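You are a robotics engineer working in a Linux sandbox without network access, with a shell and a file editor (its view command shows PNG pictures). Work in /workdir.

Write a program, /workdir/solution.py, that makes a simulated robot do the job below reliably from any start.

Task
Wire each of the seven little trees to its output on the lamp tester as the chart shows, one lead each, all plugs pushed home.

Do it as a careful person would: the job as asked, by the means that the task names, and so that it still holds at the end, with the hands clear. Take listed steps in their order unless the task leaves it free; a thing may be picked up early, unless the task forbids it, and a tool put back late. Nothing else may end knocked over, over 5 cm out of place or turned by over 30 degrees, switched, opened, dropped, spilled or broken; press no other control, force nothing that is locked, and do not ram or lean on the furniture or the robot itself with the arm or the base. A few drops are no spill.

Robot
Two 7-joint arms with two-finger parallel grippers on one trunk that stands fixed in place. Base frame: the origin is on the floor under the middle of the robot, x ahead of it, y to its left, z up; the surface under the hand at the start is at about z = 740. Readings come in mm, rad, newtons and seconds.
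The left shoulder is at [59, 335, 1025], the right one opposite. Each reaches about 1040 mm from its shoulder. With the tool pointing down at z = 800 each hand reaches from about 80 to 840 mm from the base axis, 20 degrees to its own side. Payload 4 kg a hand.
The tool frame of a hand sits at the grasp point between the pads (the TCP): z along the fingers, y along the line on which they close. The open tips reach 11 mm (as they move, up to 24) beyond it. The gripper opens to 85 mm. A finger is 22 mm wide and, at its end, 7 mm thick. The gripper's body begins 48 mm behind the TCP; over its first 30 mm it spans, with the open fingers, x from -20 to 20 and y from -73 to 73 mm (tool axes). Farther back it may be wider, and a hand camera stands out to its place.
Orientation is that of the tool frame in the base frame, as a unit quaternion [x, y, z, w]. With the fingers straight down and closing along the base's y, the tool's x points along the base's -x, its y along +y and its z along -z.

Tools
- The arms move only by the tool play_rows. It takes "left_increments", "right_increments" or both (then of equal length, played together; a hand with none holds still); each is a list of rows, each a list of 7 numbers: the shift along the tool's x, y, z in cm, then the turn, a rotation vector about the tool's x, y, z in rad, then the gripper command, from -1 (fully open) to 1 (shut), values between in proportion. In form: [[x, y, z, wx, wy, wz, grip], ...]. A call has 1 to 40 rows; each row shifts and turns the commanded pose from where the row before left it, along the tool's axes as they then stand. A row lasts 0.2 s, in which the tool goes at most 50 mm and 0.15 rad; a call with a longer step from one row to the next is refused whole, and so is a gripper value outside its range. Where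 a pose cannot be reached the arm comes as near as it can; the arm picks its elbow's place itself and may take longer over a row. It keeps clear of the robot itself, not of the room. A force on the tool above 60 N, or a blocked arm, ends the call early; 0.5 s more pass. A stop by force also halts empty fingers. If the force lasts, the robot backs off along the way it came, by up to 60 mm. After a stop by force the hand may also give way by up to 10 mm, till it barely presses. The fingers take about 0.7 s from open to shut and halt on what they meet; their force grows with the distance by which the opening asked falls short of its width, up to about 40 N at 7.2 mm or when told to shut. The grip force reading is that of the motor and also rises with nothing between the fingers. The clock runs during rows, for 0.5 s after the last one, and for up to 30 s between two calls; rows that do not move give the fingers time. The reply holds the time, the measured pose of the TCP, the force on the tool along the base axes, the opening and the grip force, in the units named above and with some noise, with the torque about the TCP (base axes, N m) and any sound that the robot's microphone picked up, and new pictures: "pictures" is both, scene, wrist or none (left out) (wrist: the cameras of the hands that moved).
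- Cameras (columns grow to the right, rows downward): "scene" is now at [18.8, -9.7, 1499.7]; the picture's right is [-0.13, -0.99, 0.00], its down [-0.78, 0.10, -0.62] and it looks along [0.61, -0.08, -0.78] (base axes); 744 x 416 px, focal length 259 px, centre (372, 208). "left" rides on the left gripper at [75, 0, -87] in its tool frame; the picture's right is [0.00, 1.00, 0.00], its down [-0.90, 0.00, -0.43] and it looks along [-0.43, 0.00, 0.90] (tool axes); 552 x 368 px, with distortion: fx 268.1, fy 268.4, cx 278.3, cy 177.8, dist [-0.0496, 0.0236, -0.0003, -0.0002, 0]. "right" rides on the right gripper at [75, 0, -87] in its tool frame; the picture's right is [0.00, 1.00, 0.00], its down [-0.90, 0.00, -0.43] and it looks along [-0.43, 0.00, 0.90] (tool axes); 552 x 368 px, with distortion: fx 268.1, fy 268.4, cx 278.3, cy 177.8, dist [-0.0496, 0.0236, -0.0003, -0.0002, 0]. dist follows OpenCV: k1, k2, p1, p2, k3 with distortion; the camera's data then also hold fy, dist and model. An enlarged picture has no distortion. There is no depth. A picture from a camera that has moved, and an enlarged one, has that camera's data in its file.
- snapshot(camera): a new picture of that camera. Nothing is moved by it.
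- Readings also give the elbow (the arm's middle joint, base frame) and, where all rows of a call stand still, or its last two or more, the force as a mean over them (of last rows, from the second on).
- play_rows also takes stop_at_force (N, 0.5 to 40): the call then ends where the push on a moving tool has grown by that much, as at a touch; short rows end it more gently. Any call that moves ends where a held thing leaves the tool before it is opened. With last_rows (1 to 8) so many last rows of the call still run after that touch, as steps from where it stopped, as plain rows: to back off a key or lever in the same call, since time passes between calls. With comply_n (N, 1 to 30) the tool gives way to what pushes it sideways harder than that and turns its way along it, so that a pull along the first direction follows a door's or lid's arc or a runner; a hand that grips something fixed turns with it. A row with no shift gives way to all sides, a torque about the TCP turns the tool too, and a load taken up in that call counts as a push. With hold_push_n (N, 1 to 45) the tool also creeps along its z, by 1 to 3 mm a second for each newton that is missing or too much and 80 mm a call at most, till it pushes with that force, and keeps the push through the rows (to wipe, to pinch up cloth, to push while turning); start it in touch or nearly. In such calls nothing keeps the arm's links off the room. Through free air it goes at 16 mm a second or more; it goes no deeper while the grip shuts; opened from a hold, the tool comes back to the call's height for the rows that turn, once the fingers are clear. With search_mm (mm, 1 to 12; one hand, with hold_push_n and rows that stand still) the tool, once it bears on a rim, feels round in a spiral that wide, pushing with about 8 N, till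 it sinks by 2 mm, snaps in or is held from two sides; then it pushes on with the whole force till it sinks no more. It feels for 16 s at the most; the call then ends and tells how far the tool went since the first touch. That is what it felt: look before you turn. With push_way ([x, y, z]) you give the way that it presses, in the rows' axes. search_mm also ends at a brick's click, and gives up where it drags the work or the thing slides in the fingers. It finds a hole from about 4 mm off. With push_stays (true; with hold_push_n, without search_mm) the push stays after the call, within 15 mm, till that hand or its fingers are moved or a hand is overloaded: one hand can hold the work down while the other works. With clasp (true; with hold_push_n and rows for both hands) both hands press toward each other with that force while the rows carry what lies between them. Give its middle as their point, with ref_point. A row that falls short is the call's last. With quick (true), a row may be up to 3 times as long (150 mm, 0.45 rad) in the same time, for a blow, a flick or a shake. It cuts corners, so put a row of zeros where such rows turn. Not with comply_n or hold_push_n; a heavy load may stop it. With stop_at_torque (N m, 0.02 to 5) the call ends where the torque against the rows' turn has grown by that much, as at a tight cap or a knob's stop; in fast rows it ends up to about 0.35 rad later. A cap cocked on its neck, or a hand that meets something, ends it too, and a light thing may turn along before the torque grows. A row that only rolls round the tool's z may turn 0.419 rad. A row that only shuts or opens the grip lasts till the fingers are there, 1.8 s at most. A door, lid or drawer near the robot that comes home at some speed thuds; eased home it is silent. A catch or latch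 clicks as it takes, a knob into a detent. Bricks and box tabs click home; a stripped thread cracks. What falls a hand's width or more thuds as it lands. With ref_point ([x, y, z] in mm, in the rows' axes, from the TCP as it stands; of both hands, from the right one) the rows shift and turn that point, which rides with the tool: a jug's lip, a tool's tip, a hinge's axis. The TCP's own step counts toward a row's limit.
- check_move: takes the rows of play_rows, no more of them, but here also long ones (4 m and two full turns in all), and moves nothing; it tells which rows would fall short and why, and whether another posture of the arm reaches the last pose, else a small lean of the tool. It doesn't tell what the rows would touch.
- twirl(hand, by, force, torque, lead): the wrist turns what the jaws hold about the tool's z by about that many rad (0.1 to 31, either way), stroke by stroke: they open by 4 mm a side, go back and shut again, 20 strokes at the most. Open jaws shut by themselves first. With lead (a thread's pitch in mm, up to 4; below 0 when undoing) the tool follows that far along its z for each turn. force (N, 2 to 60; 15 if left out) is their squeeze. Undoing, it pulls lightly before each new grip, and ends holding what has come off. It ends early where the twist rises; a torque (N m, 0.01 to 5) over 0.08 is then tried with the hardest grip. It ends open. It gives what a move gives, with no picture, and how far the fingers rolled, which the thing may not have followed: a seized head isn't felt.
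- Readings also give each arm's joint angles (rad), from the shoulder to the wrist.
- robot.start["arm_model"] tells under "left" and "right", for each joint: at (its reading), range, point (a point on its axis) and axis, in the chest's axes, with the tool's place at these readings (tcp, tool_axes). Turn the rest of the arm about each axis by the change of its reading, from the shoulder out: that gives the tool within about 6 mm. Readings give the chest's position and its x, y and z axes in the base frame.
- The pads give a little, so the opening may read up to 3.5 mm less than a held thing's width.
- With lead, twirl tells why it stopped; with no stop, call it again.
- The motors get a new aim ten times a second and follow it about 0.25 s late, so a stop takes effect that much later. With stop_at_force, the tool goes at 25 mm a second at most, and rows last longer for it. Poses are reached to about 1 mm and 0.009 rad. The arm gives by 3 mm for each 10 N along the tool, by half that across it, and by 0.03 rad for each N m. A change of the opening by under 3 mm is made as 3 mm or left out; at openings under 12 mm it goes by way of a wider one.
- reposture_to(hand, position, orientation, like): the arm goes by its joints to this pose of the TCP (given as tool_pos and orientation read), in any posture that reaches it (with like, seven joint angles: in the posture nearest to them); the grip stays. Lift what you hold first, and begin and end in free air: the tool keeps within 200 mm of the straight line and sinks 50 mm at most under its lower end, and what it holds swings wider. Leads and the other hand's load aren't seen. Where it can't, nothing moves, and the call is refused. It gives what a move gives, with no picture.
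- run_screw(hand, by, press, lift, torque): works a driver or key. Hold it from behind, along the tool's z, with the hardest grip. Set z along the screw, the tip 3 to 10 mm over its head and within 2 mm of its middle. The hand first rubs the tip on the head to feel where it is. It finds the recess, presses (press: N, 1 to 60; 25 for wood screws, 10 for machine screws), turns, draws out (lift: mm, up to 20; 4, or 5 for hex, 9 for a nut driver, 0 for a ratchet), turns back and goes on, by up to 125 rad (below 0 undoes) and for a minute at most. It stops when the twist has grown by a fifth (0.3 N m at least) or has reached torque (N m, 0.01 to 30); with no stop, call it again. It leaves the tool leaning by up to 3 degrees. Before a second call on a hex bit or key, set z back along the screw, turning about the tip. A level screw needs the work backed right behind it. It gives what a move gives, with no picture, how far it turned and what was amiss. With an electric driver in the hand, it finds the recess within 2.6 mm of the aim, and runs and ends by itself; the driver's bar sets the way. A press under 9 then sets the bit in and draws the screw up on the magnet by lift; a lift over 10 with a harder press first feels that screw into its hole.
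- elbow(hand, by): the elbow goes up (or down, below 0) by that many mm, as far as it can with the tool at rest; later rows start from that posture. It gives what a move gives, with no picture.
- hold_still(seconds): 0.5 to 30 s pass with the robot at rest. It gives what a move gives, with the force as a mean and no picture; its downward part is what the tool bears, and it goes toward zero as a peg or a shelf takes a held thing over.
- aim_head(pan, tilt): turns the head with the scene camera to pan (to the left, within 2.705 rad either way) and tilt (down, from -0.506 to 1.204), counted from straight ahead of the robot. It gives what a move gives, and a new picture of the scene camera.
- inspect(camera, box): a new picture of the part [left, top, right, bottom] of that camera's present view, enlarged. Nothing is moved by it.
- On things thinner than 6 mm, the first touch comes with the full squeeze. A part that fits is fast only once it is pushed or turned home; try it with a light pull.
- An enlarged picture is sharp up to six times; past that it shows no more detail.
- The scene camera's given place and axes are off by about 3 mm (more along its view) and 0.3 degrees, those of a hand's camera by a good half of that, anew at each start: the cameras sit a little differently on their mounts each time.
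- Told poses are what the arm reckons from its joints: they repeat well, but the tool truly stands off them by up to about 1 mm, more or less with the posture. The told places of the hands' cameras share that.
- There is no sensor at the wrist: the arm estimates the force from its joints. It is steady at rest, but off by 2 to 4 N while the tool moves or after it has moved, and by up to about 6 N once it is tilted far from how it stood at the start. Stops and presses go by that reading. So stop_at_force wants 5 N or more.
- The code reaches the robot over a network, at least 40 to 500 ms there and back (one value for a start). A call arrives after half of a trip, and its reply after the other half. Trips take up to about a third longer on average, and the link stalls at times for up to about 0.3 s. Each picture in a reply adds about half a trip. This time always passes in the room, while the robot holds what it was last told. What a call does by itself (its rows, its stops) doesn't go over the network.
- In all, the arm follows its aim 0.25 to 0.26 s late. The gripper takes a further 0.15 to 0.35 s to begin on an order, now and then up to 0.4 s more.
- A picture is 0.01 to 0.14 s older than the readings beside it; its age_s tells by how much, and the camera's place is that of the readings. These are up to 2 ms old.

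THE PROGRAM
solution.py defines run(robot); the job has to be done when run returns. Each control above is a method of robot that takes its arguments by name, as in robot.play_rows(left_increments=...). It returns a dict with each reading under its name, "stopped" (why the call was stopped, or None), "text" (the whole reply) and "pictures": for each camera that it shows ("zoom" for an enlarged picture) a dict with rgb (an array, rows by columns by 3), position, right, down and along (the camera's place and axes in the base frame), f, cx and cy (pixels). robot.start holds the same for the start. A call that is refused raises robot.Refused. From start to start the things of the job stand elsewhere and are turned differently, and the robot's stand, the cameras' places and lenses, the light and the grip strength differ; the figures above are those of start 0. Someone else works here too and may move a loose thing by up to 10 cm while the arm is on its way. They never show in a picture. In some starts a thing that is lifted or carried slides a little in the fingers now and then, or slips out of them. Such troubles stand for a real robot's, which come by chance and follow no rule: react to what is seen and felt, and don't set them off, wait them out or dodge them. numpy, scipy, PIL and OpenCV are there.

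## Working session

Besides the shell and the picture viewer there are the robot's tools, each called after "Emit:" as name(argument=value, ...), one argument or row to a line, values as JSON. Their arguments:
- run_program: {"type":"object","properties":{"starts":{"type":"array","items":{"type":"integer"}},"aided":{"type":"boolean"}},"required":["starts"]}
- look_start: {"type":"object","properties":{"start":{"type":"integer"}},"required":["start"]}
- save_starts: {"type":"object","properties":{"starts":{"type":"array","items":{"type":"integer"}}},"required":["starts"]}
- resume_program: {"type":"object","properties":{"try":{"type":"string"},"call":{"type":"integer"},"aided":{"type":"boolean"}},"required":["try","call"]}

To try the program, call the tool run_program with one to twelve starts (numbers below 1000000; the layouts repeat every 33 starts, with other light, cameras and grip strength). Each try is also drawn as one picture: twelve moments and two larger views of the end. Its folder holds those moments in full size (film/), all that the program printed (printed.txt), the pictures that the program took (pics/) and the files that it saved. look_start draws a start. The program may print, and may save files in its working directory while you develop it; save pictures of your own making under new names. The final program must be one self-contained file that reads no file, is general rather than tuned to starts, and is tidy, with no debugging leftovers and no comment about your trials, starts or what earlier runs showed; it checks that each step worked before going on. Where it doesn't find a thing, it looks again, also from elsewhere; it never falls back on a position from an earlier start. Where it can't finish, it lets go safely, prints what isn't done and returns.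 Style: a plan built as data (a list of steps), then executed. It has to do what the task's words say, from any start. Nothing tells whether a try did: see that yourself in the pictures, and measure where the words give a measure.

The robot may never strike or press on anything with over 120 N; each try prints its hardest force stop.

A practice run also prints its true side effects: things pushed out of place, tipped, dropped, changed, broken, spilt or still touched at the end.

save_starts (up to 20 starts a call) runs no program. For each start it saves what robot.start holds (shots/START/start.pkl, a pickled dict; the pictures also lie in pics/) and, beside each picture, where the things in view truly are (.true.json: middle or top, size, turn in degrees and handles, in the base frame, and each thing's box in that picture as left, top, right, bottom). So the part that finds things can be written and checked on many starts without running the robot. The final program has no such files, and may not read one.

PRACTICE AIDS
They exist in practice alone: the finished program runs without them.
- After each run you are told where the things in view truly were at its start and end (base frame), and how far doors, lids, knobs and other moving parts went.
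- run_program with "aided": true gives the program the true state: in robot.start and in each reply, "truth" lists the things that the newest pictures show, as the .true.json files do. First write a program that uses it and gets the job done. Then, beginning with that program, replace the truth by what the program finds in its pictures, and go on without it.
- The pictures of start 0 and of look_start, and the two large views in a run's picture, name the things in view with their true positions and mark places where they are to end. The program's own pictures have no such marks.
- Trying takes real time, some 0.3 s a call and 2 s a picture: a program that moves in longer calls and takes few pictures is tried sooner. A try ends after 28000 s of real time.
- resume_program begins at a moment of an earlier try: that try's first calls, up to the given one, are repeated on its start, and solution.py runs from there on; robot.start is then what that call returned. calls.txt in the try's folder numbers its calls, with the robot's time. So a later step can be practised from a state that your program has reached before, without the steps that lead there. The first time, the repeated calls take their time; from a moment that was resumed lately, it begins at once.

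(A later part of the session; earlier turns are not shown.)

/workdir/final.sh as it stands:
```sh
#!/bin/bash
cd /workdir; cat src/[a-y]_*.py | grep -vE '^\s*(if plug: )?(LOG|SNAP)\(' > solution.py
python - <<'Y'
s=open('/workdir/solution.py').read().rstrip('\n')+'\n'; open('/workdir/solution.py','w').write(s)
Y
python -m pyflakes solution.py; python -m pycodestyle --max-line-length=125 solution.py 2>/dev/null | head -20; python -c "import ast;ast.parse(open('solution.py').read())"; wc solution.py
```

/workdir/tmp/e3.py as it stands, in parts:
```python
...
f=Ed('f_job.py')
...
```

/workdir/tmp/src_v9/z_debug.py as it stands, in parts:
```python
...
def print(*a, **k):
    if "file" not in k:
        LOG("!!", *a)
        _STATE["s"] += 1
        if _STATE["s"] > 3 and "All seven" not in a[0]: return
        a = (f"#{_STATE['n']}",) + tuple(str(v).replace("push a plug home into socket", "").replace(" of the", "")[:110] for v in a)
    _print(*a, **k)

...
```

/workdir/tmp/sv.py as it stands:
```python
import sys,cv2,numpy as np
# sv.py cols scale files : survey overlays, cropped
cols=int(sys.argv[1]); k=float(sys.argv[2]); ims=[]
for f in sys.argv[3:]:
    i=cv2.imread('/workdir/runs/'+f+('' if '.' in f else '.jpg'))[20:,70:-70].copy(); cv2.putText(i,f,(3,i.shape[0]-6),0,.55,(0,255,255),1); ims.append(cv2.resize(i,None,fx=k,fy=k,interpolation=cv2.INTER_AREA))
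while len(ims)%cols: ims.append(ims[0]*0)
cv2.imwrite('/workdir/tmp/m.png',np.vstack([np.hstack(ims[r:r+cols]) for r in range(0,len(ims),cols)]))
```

```bash
cd /workdir/tmp; python sum.py 042 2>&1 | cut -c1-220; python sv.py 2 0.62 $(for d in ../runs/042_*; do ls $d/sv*.jpg | tail -1; done | sed 's#../runs/##; s#.jpg##')
```

```text
042_start53 984s St8 St-9 Sl-9 Ss16 Ss-6 | #44 o6 P(3,-2) L(7,-47,-0.4) | #90 o4 L(32,-5,-0.9) NOGRASP shift#114 | #151 o2(c50) P(5,-2) L(3,-39,-0.3) sure9 | #197 o1 L(-6,3,-0.4) | #242 o3 L(-13,-71,0.2) sure21 | #287 o5

042_start54 941s St-2 St-8 Sl-6 Ss-2 Ss-10 | #44 o6 L(39,-48,-0.7) sure16 | #90 o4(c20) touch2 P(7,-2) L(23,81,-0.3) | #135 o2 L(10,10,-0.5) | #180 o1 L(17,-5,-0.5) | #226 o3 L(16,-72,0.2) | #271 o5(c10) L(7,-14,0.4) | #

042_start55 927s St-9 Sl-9 Ss11 Ss-10 | #36 o6(c40) touch3 L(-2,-4,0.3) P(8,5) | #83 o4 L(13,69,-0.2) sure19 | #128 o2 L(-6,-36,-0.4) | #173 o1 L(0,-9,-0.3) | #218 o3 L(69,-157,0.5) c58 | #265 o5 L(4,22,0.5) | #310 o7 L(

042_start56 954s St3 St-9 Sl7 Sl-10 Ss24 Ss-9 | #52 o6 hov(1,11) L(-7,58,-0.2) sure24 | #98 o4 L(10,-15,-0.4) sure19 | #143 o2 L(-13,-39,-0.3) | #188 o1 L(-4,-22,-0.5) | #233 o3 L(-16,-67,0.2) | #278 o5 L(-23,21,0.4) | #

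042_start57 942s St-8 Sl-9 Ss-8 | #29 o6 L(24,66,-0.2) | #75 o4(c10) L(13,6,-0.4) sure17 | #122 o2 L(20,-34,-0.7) | #167 o1 L(-5,-24,-0.5) shift#212 | #228 o3 L(14,51,0.7) c25 shift#275 | #289 o5 L(-6,-8,0.4) | #334 o7 L

042_start58 950s St-7 Sl-5 Ss-8 | #29 o6 hov(3,4) L(2,-43,-0.5) sure14 | #75 o4 L(1,-29,-0.4) | #120 o2(c40) touch3 L(0,-20,-0.3) sure14 | #165 o1 L(0,4,-0.3) | #210 o3(c20) touch1 PF(-1,4) !!#228 the plug has not snappe

042_start59 953s St-12 Sl-10 Ss-12 shift#30 | #45 o6(c20) hov(3,-4) touch6 !!#48 the fingers came down on something | #52 o6(c70) touch7 !!#55 the fingers came down on something | #59 o6 touch1 L(3,-17,-0.4) | #105 o4 L(

042_start60 975s St-11 Sl-0 Sl-9 Ss6 Ss-14 | #44 o6(c80) L(-1,-4,-0.3) sure20 c30 PF(-1,-2) | #102 o4 L(5,-35,-0.4) | #147 o2(c20) L(57,69,-0.4) | #192 o1(c80) L(19,0,-0.4) | #239 o3 L(-1,26,0.5) shift#284 | #300 o5 L(-2

042_start61 956s St-8 Sl-9 Ss-7 | #30 o6(c25) L(1,5,-0.3) | #77 o4 L(0,30,-0.3) | #122 o2 L(9,-14,-0.4) sure16 | #167 o1 L(2,59,-0.3) | #213 o3 P(10,0) L(2,40,0.4) | #259 o5 P(10,0) L(-3,18,0.3) sure19 | #305 o7 P(11,0) 

042_start62 972s St-3 Sl-1 Sl-7 SsF30 Ss-1 | #45 o6 L(25,67,-0.3) | #91 o4(c20) L(3,8,-0.5) | #136 o2(c30) L(3,-22,-0.6) | #183 o1 L(30,65,-0.3) | #228 o3 L(-20,-76,0.1) sure14 | #273 o5 L(-17,34,0.7) | #318 o7 L(2,13,0.

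042_start63 1018s St-9 Sl-9 Ss3 Ss-9 | #37 o6 hov(-0,-5) L(13,-35,-0.4) | #82 o4 L(12,-1,-0.4) | #127 o2 L(11,-4,-0.4) | #172 o1 L(10,-34,-0.6) | #217 o3 L(0,24,0.4) sure23 PF(-5,-6) Ss-9 | #278 o5 L(4,-8,0.3) | #323 o7 

042_start64 900s St-5 Sl1 Sl-5 Ss9 Ss-7 | #43 o6 hov(3,-6) L(1,8,-0.3) | #89 o4 L(56,66,-0.4) | #134 o2 L(64,65,-0.5) | #180 o1 L(-1,-15,-0.4) | #227 o3 hov(0,-5) L(0,7,0.4) | #272 o5 L(0,41,0.6) | #317 o7 L(5,22,0.6) !!
```

View /workdir/tmp/m.png

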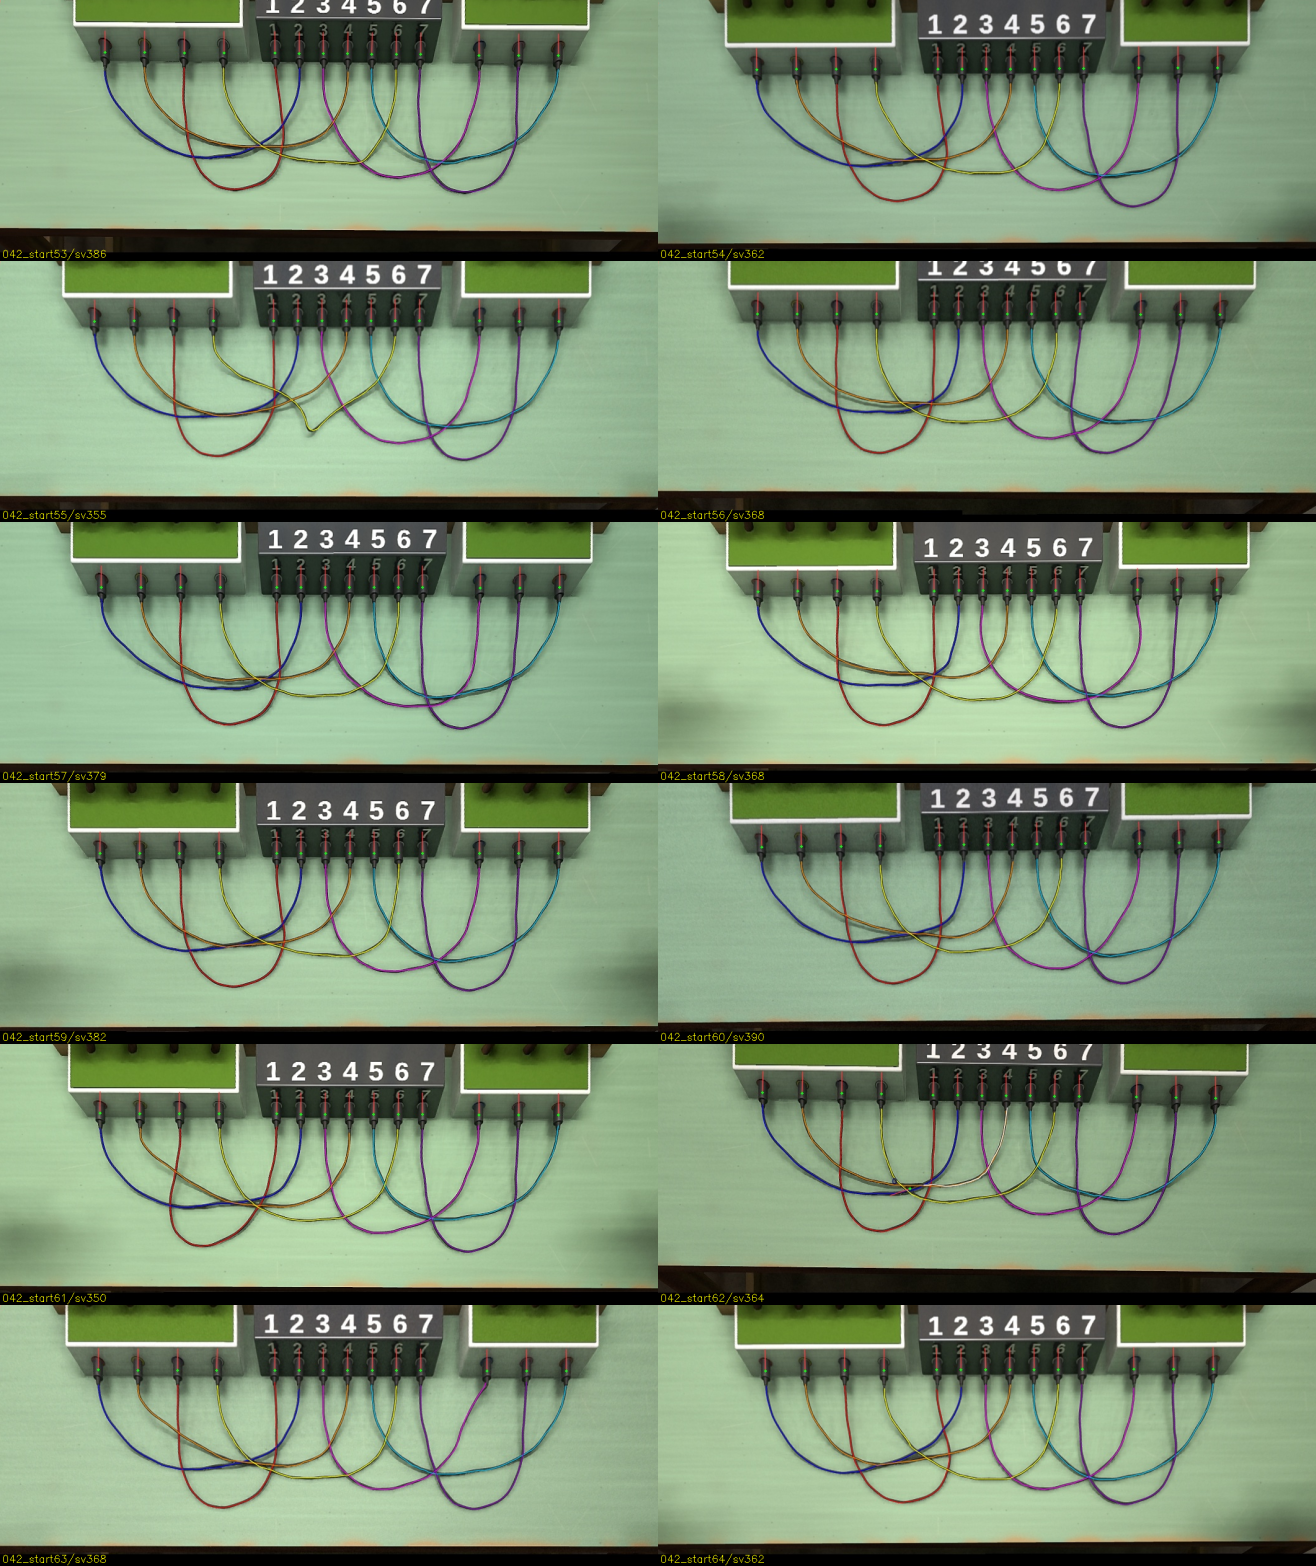

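```bash
cd /workdir; grep -E "survey|steady" runs/042_start62/log.txt | head -12 | cut -c1-200; echo; grep -nE -A14 "^#2[45][0-9] .*second" runs/042_start63/log.txt | cut -c1-200 | head -30; echo; grep -E "^#2[123][0-9] " runs/042_start58/log.txt | cut -c1-200; ls runs/042_start62/pics | head
```

```text
#8 8s survey 14 ([640.0, -80.6], -0.6) ([638.8, 206.3], 1.7) ([606.9, -345.9], -0.8)
#10 21s steady tester True [-2.85  0.94  0.74] [-0.2, -1.0, 1.7]
#15 28s survey 14 ([641.0, -80.6], -0.6) ([638.8, 206.3], 1.7) ([606.9, -345.9], -0.8)
#17 37s steady long trough True [-1.46  0.6  -1.06] [-1.0, 0.3, -0.1]
#23 46s survey 14 ([641.0, -80.6], -0.6) ([644.8, 208.2], -0.6) ([606.9, -345.9], -0.8)
#25 57s steady long trough True [-7.28 -0.34 -0.56] [-0.6, 0.1, 0.5]
#30 64s survey 14 ([641.0, -80.6], -0.6) ([644.8, 208.2], -0.6) ([606.9, -345.9], -0.8)
#32 76s steady short trough False [30.45 -0.02 -0.36] [-12.2, 0.3, 2.4]
#38 85s survey 14 ([641.0, -80.6], -0.6) ([644.8, 208.2], -0.6) ([637.9, -347.3], -0.5)
#40 97s steady short trough True [-0.64  1.02  0.14] [-2.5, 0.7, 0.1]
#45 104s survey 14 ([641.0, -80.6], -0.6) ([644.8, 208.2], -0.6) ([637.9, -347.3], -0.5)
#70 178s survey 14 ([641.0, -80.6], -0.6) ([644.8, 208.2], -0.6) ([637.9, -347.3], -0.5)

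74:#241 672s second socket 1 of the short trough [ 536.   -305.55  747.  ] -1.22 23.5 ('right', -10.0, 0, 0)
75-#242 678s hover [0.73 2.38] -0.02 False
76-#244 682s touch 0.0 False
77-#249 693s rings [0.56 0.  ] [3.   0.51 0.  ]
78-#251 713s push False [-5.01 -5.92] -1.5 lean 0.0 cam 0.5
79-#257 728s press True [-43.82  -1.58] [-32.0, -4.9, 6.0] 9.1
80-#264 740s press True [-44.11   1.72] [-26.2, -1.4, 5.6] 9.6
81-#271 750s survey 14 ([646.9, -25.6], -0.1) ([647.1, 271.9], -0.1) ([646.0, -305.3], -0.1)
82-#273 761s steady short trough True [-9.01 -0.84  0.04] [-0.9, 0.8, 2.1]
83-#278 768s survey 14 ([646.9, -25.6], -0.1) ([647.1, 271.9], -0.1) ([646.0, -305.3], -0.1)
84-#278 768s first socket 5 of the tester right [ 470.95 -357.3   747.  ] -1.68 -10.0 0 0.0 to [ 486.68 -405.    765.  ] -1.82
85-#279 773s hover [0.05 0.22] 0.03 False
86-#281 777s touch 0.0 False
87-#289 818s rings [0.63 0.01] [ 1.5 -0.   0. ]
88-#291 826s push True [5.25 0.41] 0.7 lean 0.0 cam 0.75

#210 518s survey 14 ([545.0, -33.8], 0.2) ([543.8, 262.9], 0.3) ([545.8, -299.7], 0.2)
#210 518s first socket 3 of the tester right [ 515.25 -273.    747.  ] -1.57 -10.0 0.2 20.0 to [ 364.84 -330.    765.  ] -1.88
#211 523s hover [ 1.5 -1.7] 0.0 False
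#213 527s touch 1.1 False
#221 568s rings [0.63 0.  ] [-1.5  -0.01  0.  ]
#223 577s push False [-1.47  4.08] 1.68 lean 0.0 cam 0.88
#228 587s !! push a plug home into socket 3 of the tester: the plug has not snapped home
#232 592s survey 14 ([545.0, -33.8], 0.2) ([543.8, 262.9], 0.3) ([545.8, -299.7], 0.2)
#232 592s first socket 3 of the tester right [ 364.45 -297.7   747.  ] -1.22 -10.0 0 0.0 to [ 364.84 -330.    765.  ] -1.88
#233 597s hover [ 1.79 -0.62] 0.03 False
#235 600s touch -0.1 False
000_left.json
000_left.png
000_right.json
000_right.png
000_scene.json
000_scene.png
004_scene.json
004_scene.png
005_zoom.json
005_zoom.png
```

View /workdir/runs/042_start62/film.png

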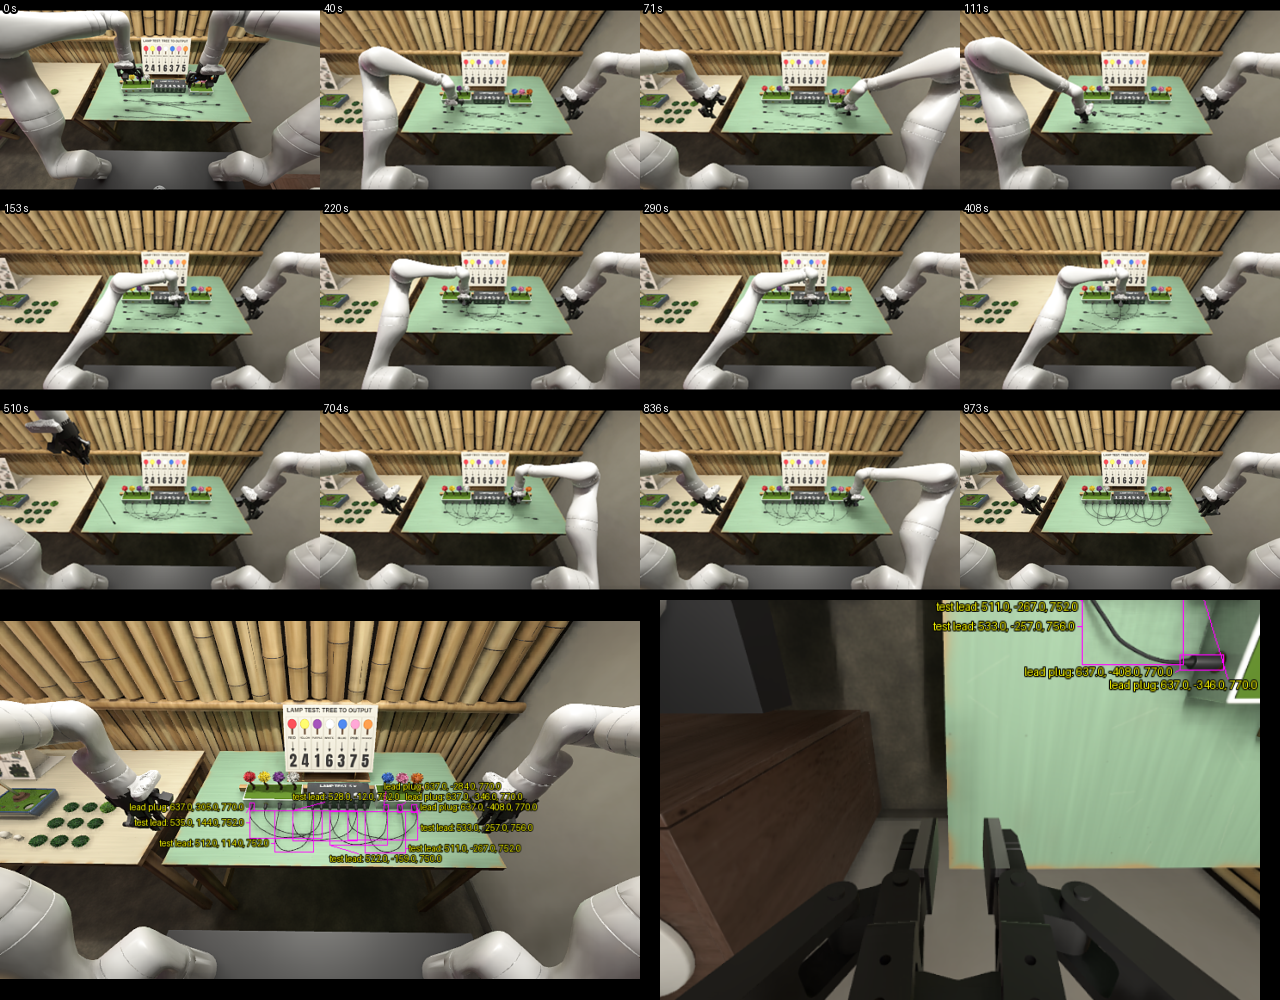

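```bash
cd /workdir; cat tmp/fn.sh; awk '$1>=213 && $1<=229' runs/042_start58/moves.txt | cut -c1-330; echo; awk '$1>=246 && $1<=258' runs/042_start63/moves.txt | cut -c1-330; ls runs/042_start58/pics | grep png | tr '\n' ' '
```

```text
mv_ () 
{ 
    awk -v a=$2 -v b=$3 '$1>=a && $1<=b' runs/$1/moves.txt | sed -E 's/ \[(-?[0-9.]+, ){6}-?[0-9.]+\]//; s/stopped in row ([0-9]+) \((left|right) hand\): the force on the tool changed by as much as was asked/T\1/; s/, /,/g' | cut -c1-${4:-200}
}
213 526.7 r 6 [511.6, -256.9, 767.4] [-0.7, 1.7, 2.4] 21.7 [0.1, 0.7, -0.1, 2.0, 0.4, 0.3, 1.1] stopped in row 6 (right hand): the force on the tool changed by as much as was asked
214 528.0 r 3 [512.9, -256.7, 768.6] [0.0, 0.9, -0.2] 21.7 [0.1, 0.7, -0.1, 2.0, 0.4, 0.3, 1.1] 
215 529.4 r 2 [513.0, -256.7, 768.7] [0.3, 0.6, -0.1] 13.7 [0.1, 0.7, -0.1, 2.0, 0.4, 0.3, 1.1] 
216 531.2 r 6 [500.8, -257.1, 820.3] [-1.0, -0.9, -0.7] 13.7 [0.1, 0.5, -0.2, 2.0, 0.3, 0.4, 1.1] 
217 550.0 r 33 [556.2, -256.1, 1270.3] [0.4, 0.0, -1.3] 14.1 [-0.1, 0.4, -0.7, 0.8, 0.4, 1.8, 2.8] 
218 556.6 r 30 [394.0, -405.7, 1269.4] [1.2, 0.6, 0.5] 13.7 [-0.9, 0.3, -1.1, 0.9, 0.3, 2.1, 3.1] 
219 562.5 r 26 [460.9, -181.9, 1150.7] [-0.3, -1.6, 0.6] 12.9 [-0.3, 0.4, -1.0, 1.2, 0.4, 1.7, 2.5] 
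220 566.8 r 18 [481.6, 8.2, 817.3] [-0.3, -0.7, 2.0] 12.9 [0.3, 0.9, -0.8, 1.4, 0.7, 1.1, 1.9] 
221 568.4 r 5 [480.1, 9.1, 790.8] [1.0, -0.8, 0.7] 12.9 [0.3, 1.0, -0.8, 1.5, 0.7, 1.0, 1.9] 
222 570.3 r 6 [503.8, 9.5, 791.1] [0.1, 0.9, -1.1] 12.9 [0.3, 1.0, -0.8, 1.4, 0.7, 1.0, 2.0] 
223 577.2 r 10 [519.7, 13.7, 792.4] [-1.2, 0.5, -1.7] 0.0 [0.3, 1.0, -0.8, 1.3, 0.7, 1.1, 2.0] stopped in row 10 (right hand): the held thing left the tool the right tool went since the first touch: [6.3, 3.7, 1.2]
224 578.7 r 2 [519.6, 13.8, 792.4] [-1.2, 0.4, -1.7] 20.9 [0.3, 1.0, -0.8, 1.3, 0.7, 1.1, 2.0] 
225 580.5 r 6 [489.0, 9.3, 788.0] [1.8, -2.1, 1.5] 20.9 [0.3, 1.0, -0.7, 1.4, 0.7, 1.0, 1.9] 
226 581.9 r 2 [489.0, 9.4, 787.9] [1.8, -2.1, 1.5] 9.9 [0.3, 1.0, -0.7, 1.4, 0.7, 1.0, 1.9] 
227 585.6 r 15 [525.3, 9.6, 788.0] [-2.3, -0.4, 0.7] 9.9 [0.3, 1.0, -0.7, 1.3, 0.7, 1.1, 2.0] 
228 587.0 r 2 [525.3, 9.6, 787.9] [-2.3, -0.5, 0.8] 20.9 [0.3, 1.0, -0.7, 1.3, 0.7, 1.1, 2.0] 
229 589.0 r 7 [485.6, 9.4, 949.8] [-1.5, -0.2, -0.3] 20.9 [0.3, 0.8, -0.8, 1.3, 0.6, 1.3, 2.1] 

246 685.4 r 2 [534.1, -294.8, 765.2] [0.4, -0.3, 0.7] 14.1 [-0.2, 0.8, -0.4, 1.7, 0.5, 0.7, 1.4] 
247 687.5 r 6 [533.7, -295.7, 818.1] [0.0, -0.8, -0.5] 14.1 [-0.2, 0.7, -0.5, 1.7, 0.4, 0.8, 1.5] 
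248 690.9 r 13 [580.8, -238.6, 817.4] [1.1, -1.4, 1.1] 13.6 [-0.2, 0.9, -0.8, 1.5, 0.7, 1.0, 2.4] 
249 692.7 r 5 [580.5, -239.1, 788.2] [0.4, -1.3, 1.9] 13.6 [-0.2, 0.9, -0.7, 1.5, 0.7, 1.0, 2.4] 
250 695.0 r 6 [607.1, -238.1, 787.6] [-0.9, -1.0, 2.9] 13.6 [-0.2, 1.0, -0.7, 1.4, 0.7, 1.0, 2.5] 
251 713.4 r 10 [620.3, -244.0, 786.5] [-6.2, -1.3, 9.9] 13.6 [-0.2, 1.0, -0.7, 1.3, 0.7, 1.1, 2.5]  the right tool went since the first touch: [3.0, -6.0, -2.0]
252 715.5 r 2 [620.3, -244.0, 786.6] [0.4, 0.6, 2.9] 21.1 [-0.2, 1.0, -0.7, 1.3, 0.7, 1.1, 2.5] 
253 717.3 r 5 [595.2, -237.3, 784.8] [0.8, -0.1, 1.7] 21.1 [-0.2, 1.0, -0.7, 1.5, 0.7, 1.0, 2.4] 
254 718.7 r 3 [593.5, -238.5, 787.9] [0.7, 0.9, 1.4] 21.1 [-0.2, 1.0, -0.7, 1.5, 0.7, 1.0, 2.4] 
255 720.4 r 2 [593.5, -239.1, 787.5] [0.3, -1.0, 1.5] 8.8 [-0.2, 1.0, -0.7, 1.5, 0.7, 1.0, 2.4] 
256 722.0 r 15 [594.2, -238.7, 787.7] [-1.9, -2.2, 1.2] 8.8 [-0.2, 1.0, -0.7, 1.5, 0.7, 1.0, 2.4] stopped in row 4 (right hand): the force on the tool changed by as much as was asked
257 727.6 r 24 [601.9, -239.0, 787.0] [-32.0, -4.9, 6.0] 9.1 [-0.2, 1.0, -0.7, 1.4, 0.7, 1.1, 2.5]  heard: snap
258 728.9 r 2 [601.0, -239.0, 787.6] [-11.7, -3.3, 1.4] 9.1 [-0.2, 1.0, -0.7, 1.4, 0.7, 1.0, 2.5] 
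000_left.png 000_right.png 000_scene.png 004_scene.png 005_zoom.png 006_zoom.png 007_zoom.png 008_zoom.png 009_zoom.png 017_zoom.png 018_zoom.png 026_zoom.png 027_zoom.png 035_zoom.png 036_zoom.png 037_left.png 051_left.png 067_zoom.png 068_zoom.png 069_left.png 071_left.png 079_left.png 094_zoom.png 095_zoom.png 096_left.png 109_left.png 123_zoom.png 124_zoom.png 125_left.png 133_left.png 147_zoom.png 148_zoom.png 149_left.png 161_left.png 174_zoom.png 175_zoom.png 176_left.png 184_left.png 197_zoom.png 198_zoom.png 199_left.png 210_left.png 223_zoom.png 224_zoom.png 225_left.png 233_left.png 246_zoom.png 247_zoom.png 248_right.png 259_right.png 270_zoom.png 271_zoom.png 272_right.png 283_right.png 296_zoom.png 297_zoom.png 298_right.png 305_right.png 318_zoom.png 319_zoom.png 320_right.png 331_right.png 344_zoom.png 345_zoom.png 346_right.png 353_right.png 366_zoom.png 367_zoom.png 368_right.png 380_right.png 392_zoom.png 393_zoom.png 394_right.png 402_right.png 414_zoom.png 415_zoom.png 
```

```bash
cd /workdir; ls runs/042_start63/pics | grep right.png | tr '\n' ' '; python - <<'X'
import cv2,numpy as np,glob
def g(r,n): 
    im=cv2.imread(f'runs/{r}/pics/{n}_right.png')[60:330,140:420]; im=cv2.resize(im,None,fx=2,fy=2,interpolation=cv2.INTER_CUBIC); cv2.putText(im,r[-2:]+' '+n,(5,20),0,.7,(0,0,255),2); return im
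r63=sorted(f.split('/')[-1][:3] for f in glob.glob('runs/042_start63/pics/*_right.png'))
print(r63)
cv2.imwrite('tmp/m.png',np.vstack([np.hstack([g('042_start58','259'),g('042_start58','283')]),np.hstack([g('042_start63',r63[2]),g('042_start63',r63[4])])]))
X
```

```text
000_right.png 258_right.png 269_right.png 284_right.png 291_right.png 323_right.png 334_right.png 349_right.png 356_right.png 371_right.png 382_right.png 396_right.png 403_right.png ['000', '258', '269', '284', '291', '323', '334', '349', '356', '371', '382', '396', '403']
```

View /workdir/tmp/m.png

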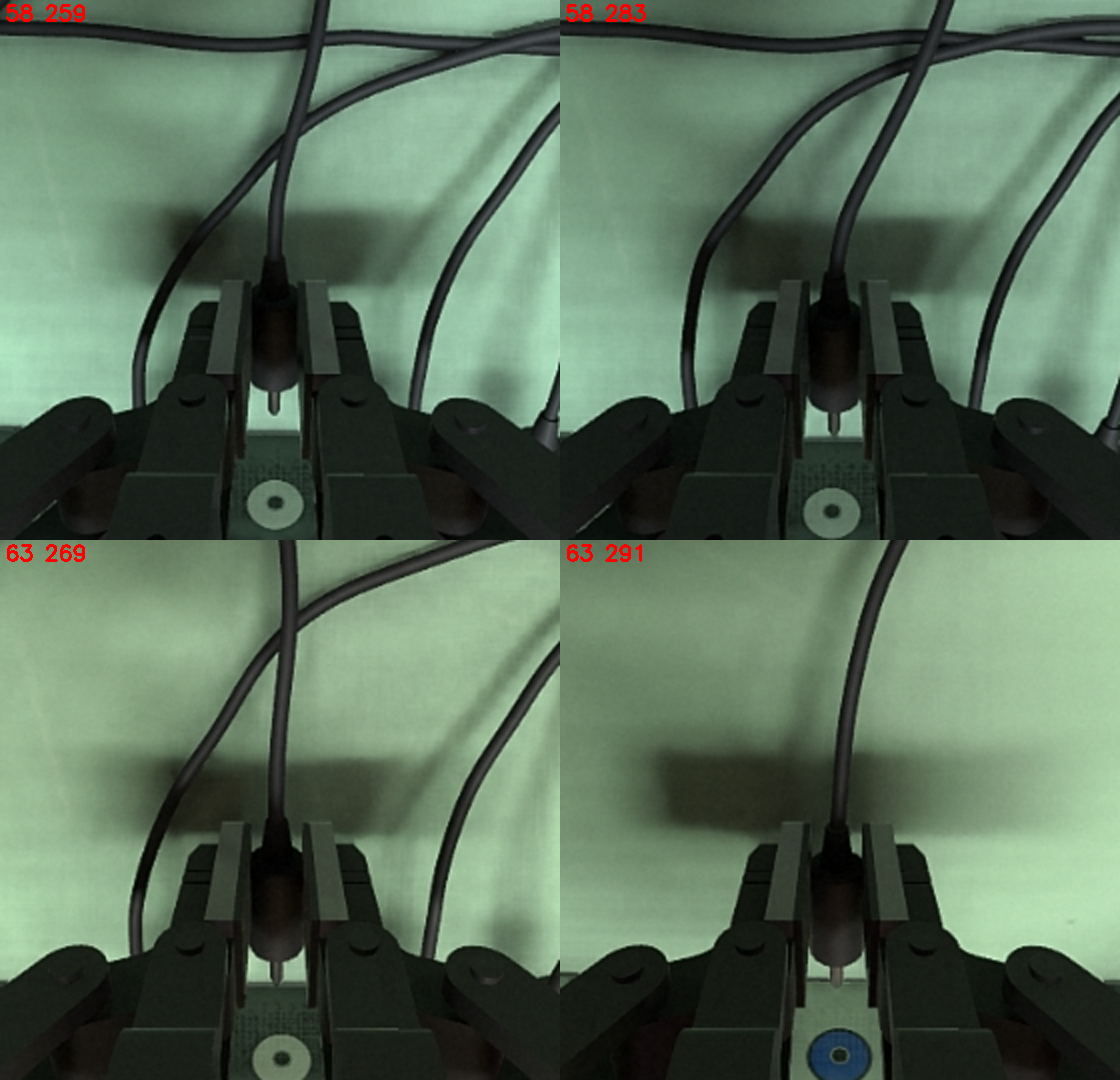

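```bash
cd /workdir; ./final.sh; grep -nE "LOG|SNAP\(|pickle|open\(" solution.py; awk 'length>120' solution.py | wc -l; cp solution.py tmp/final_v9.py; python tmp/mock.py 0 2>&1 | tail -2
```

```text
 1647  9175 76393 solution.py
0
Not done: push a plug home into socket 2 of the short trough
sim s 6279.6
python3.13: No module named pyflakes
```

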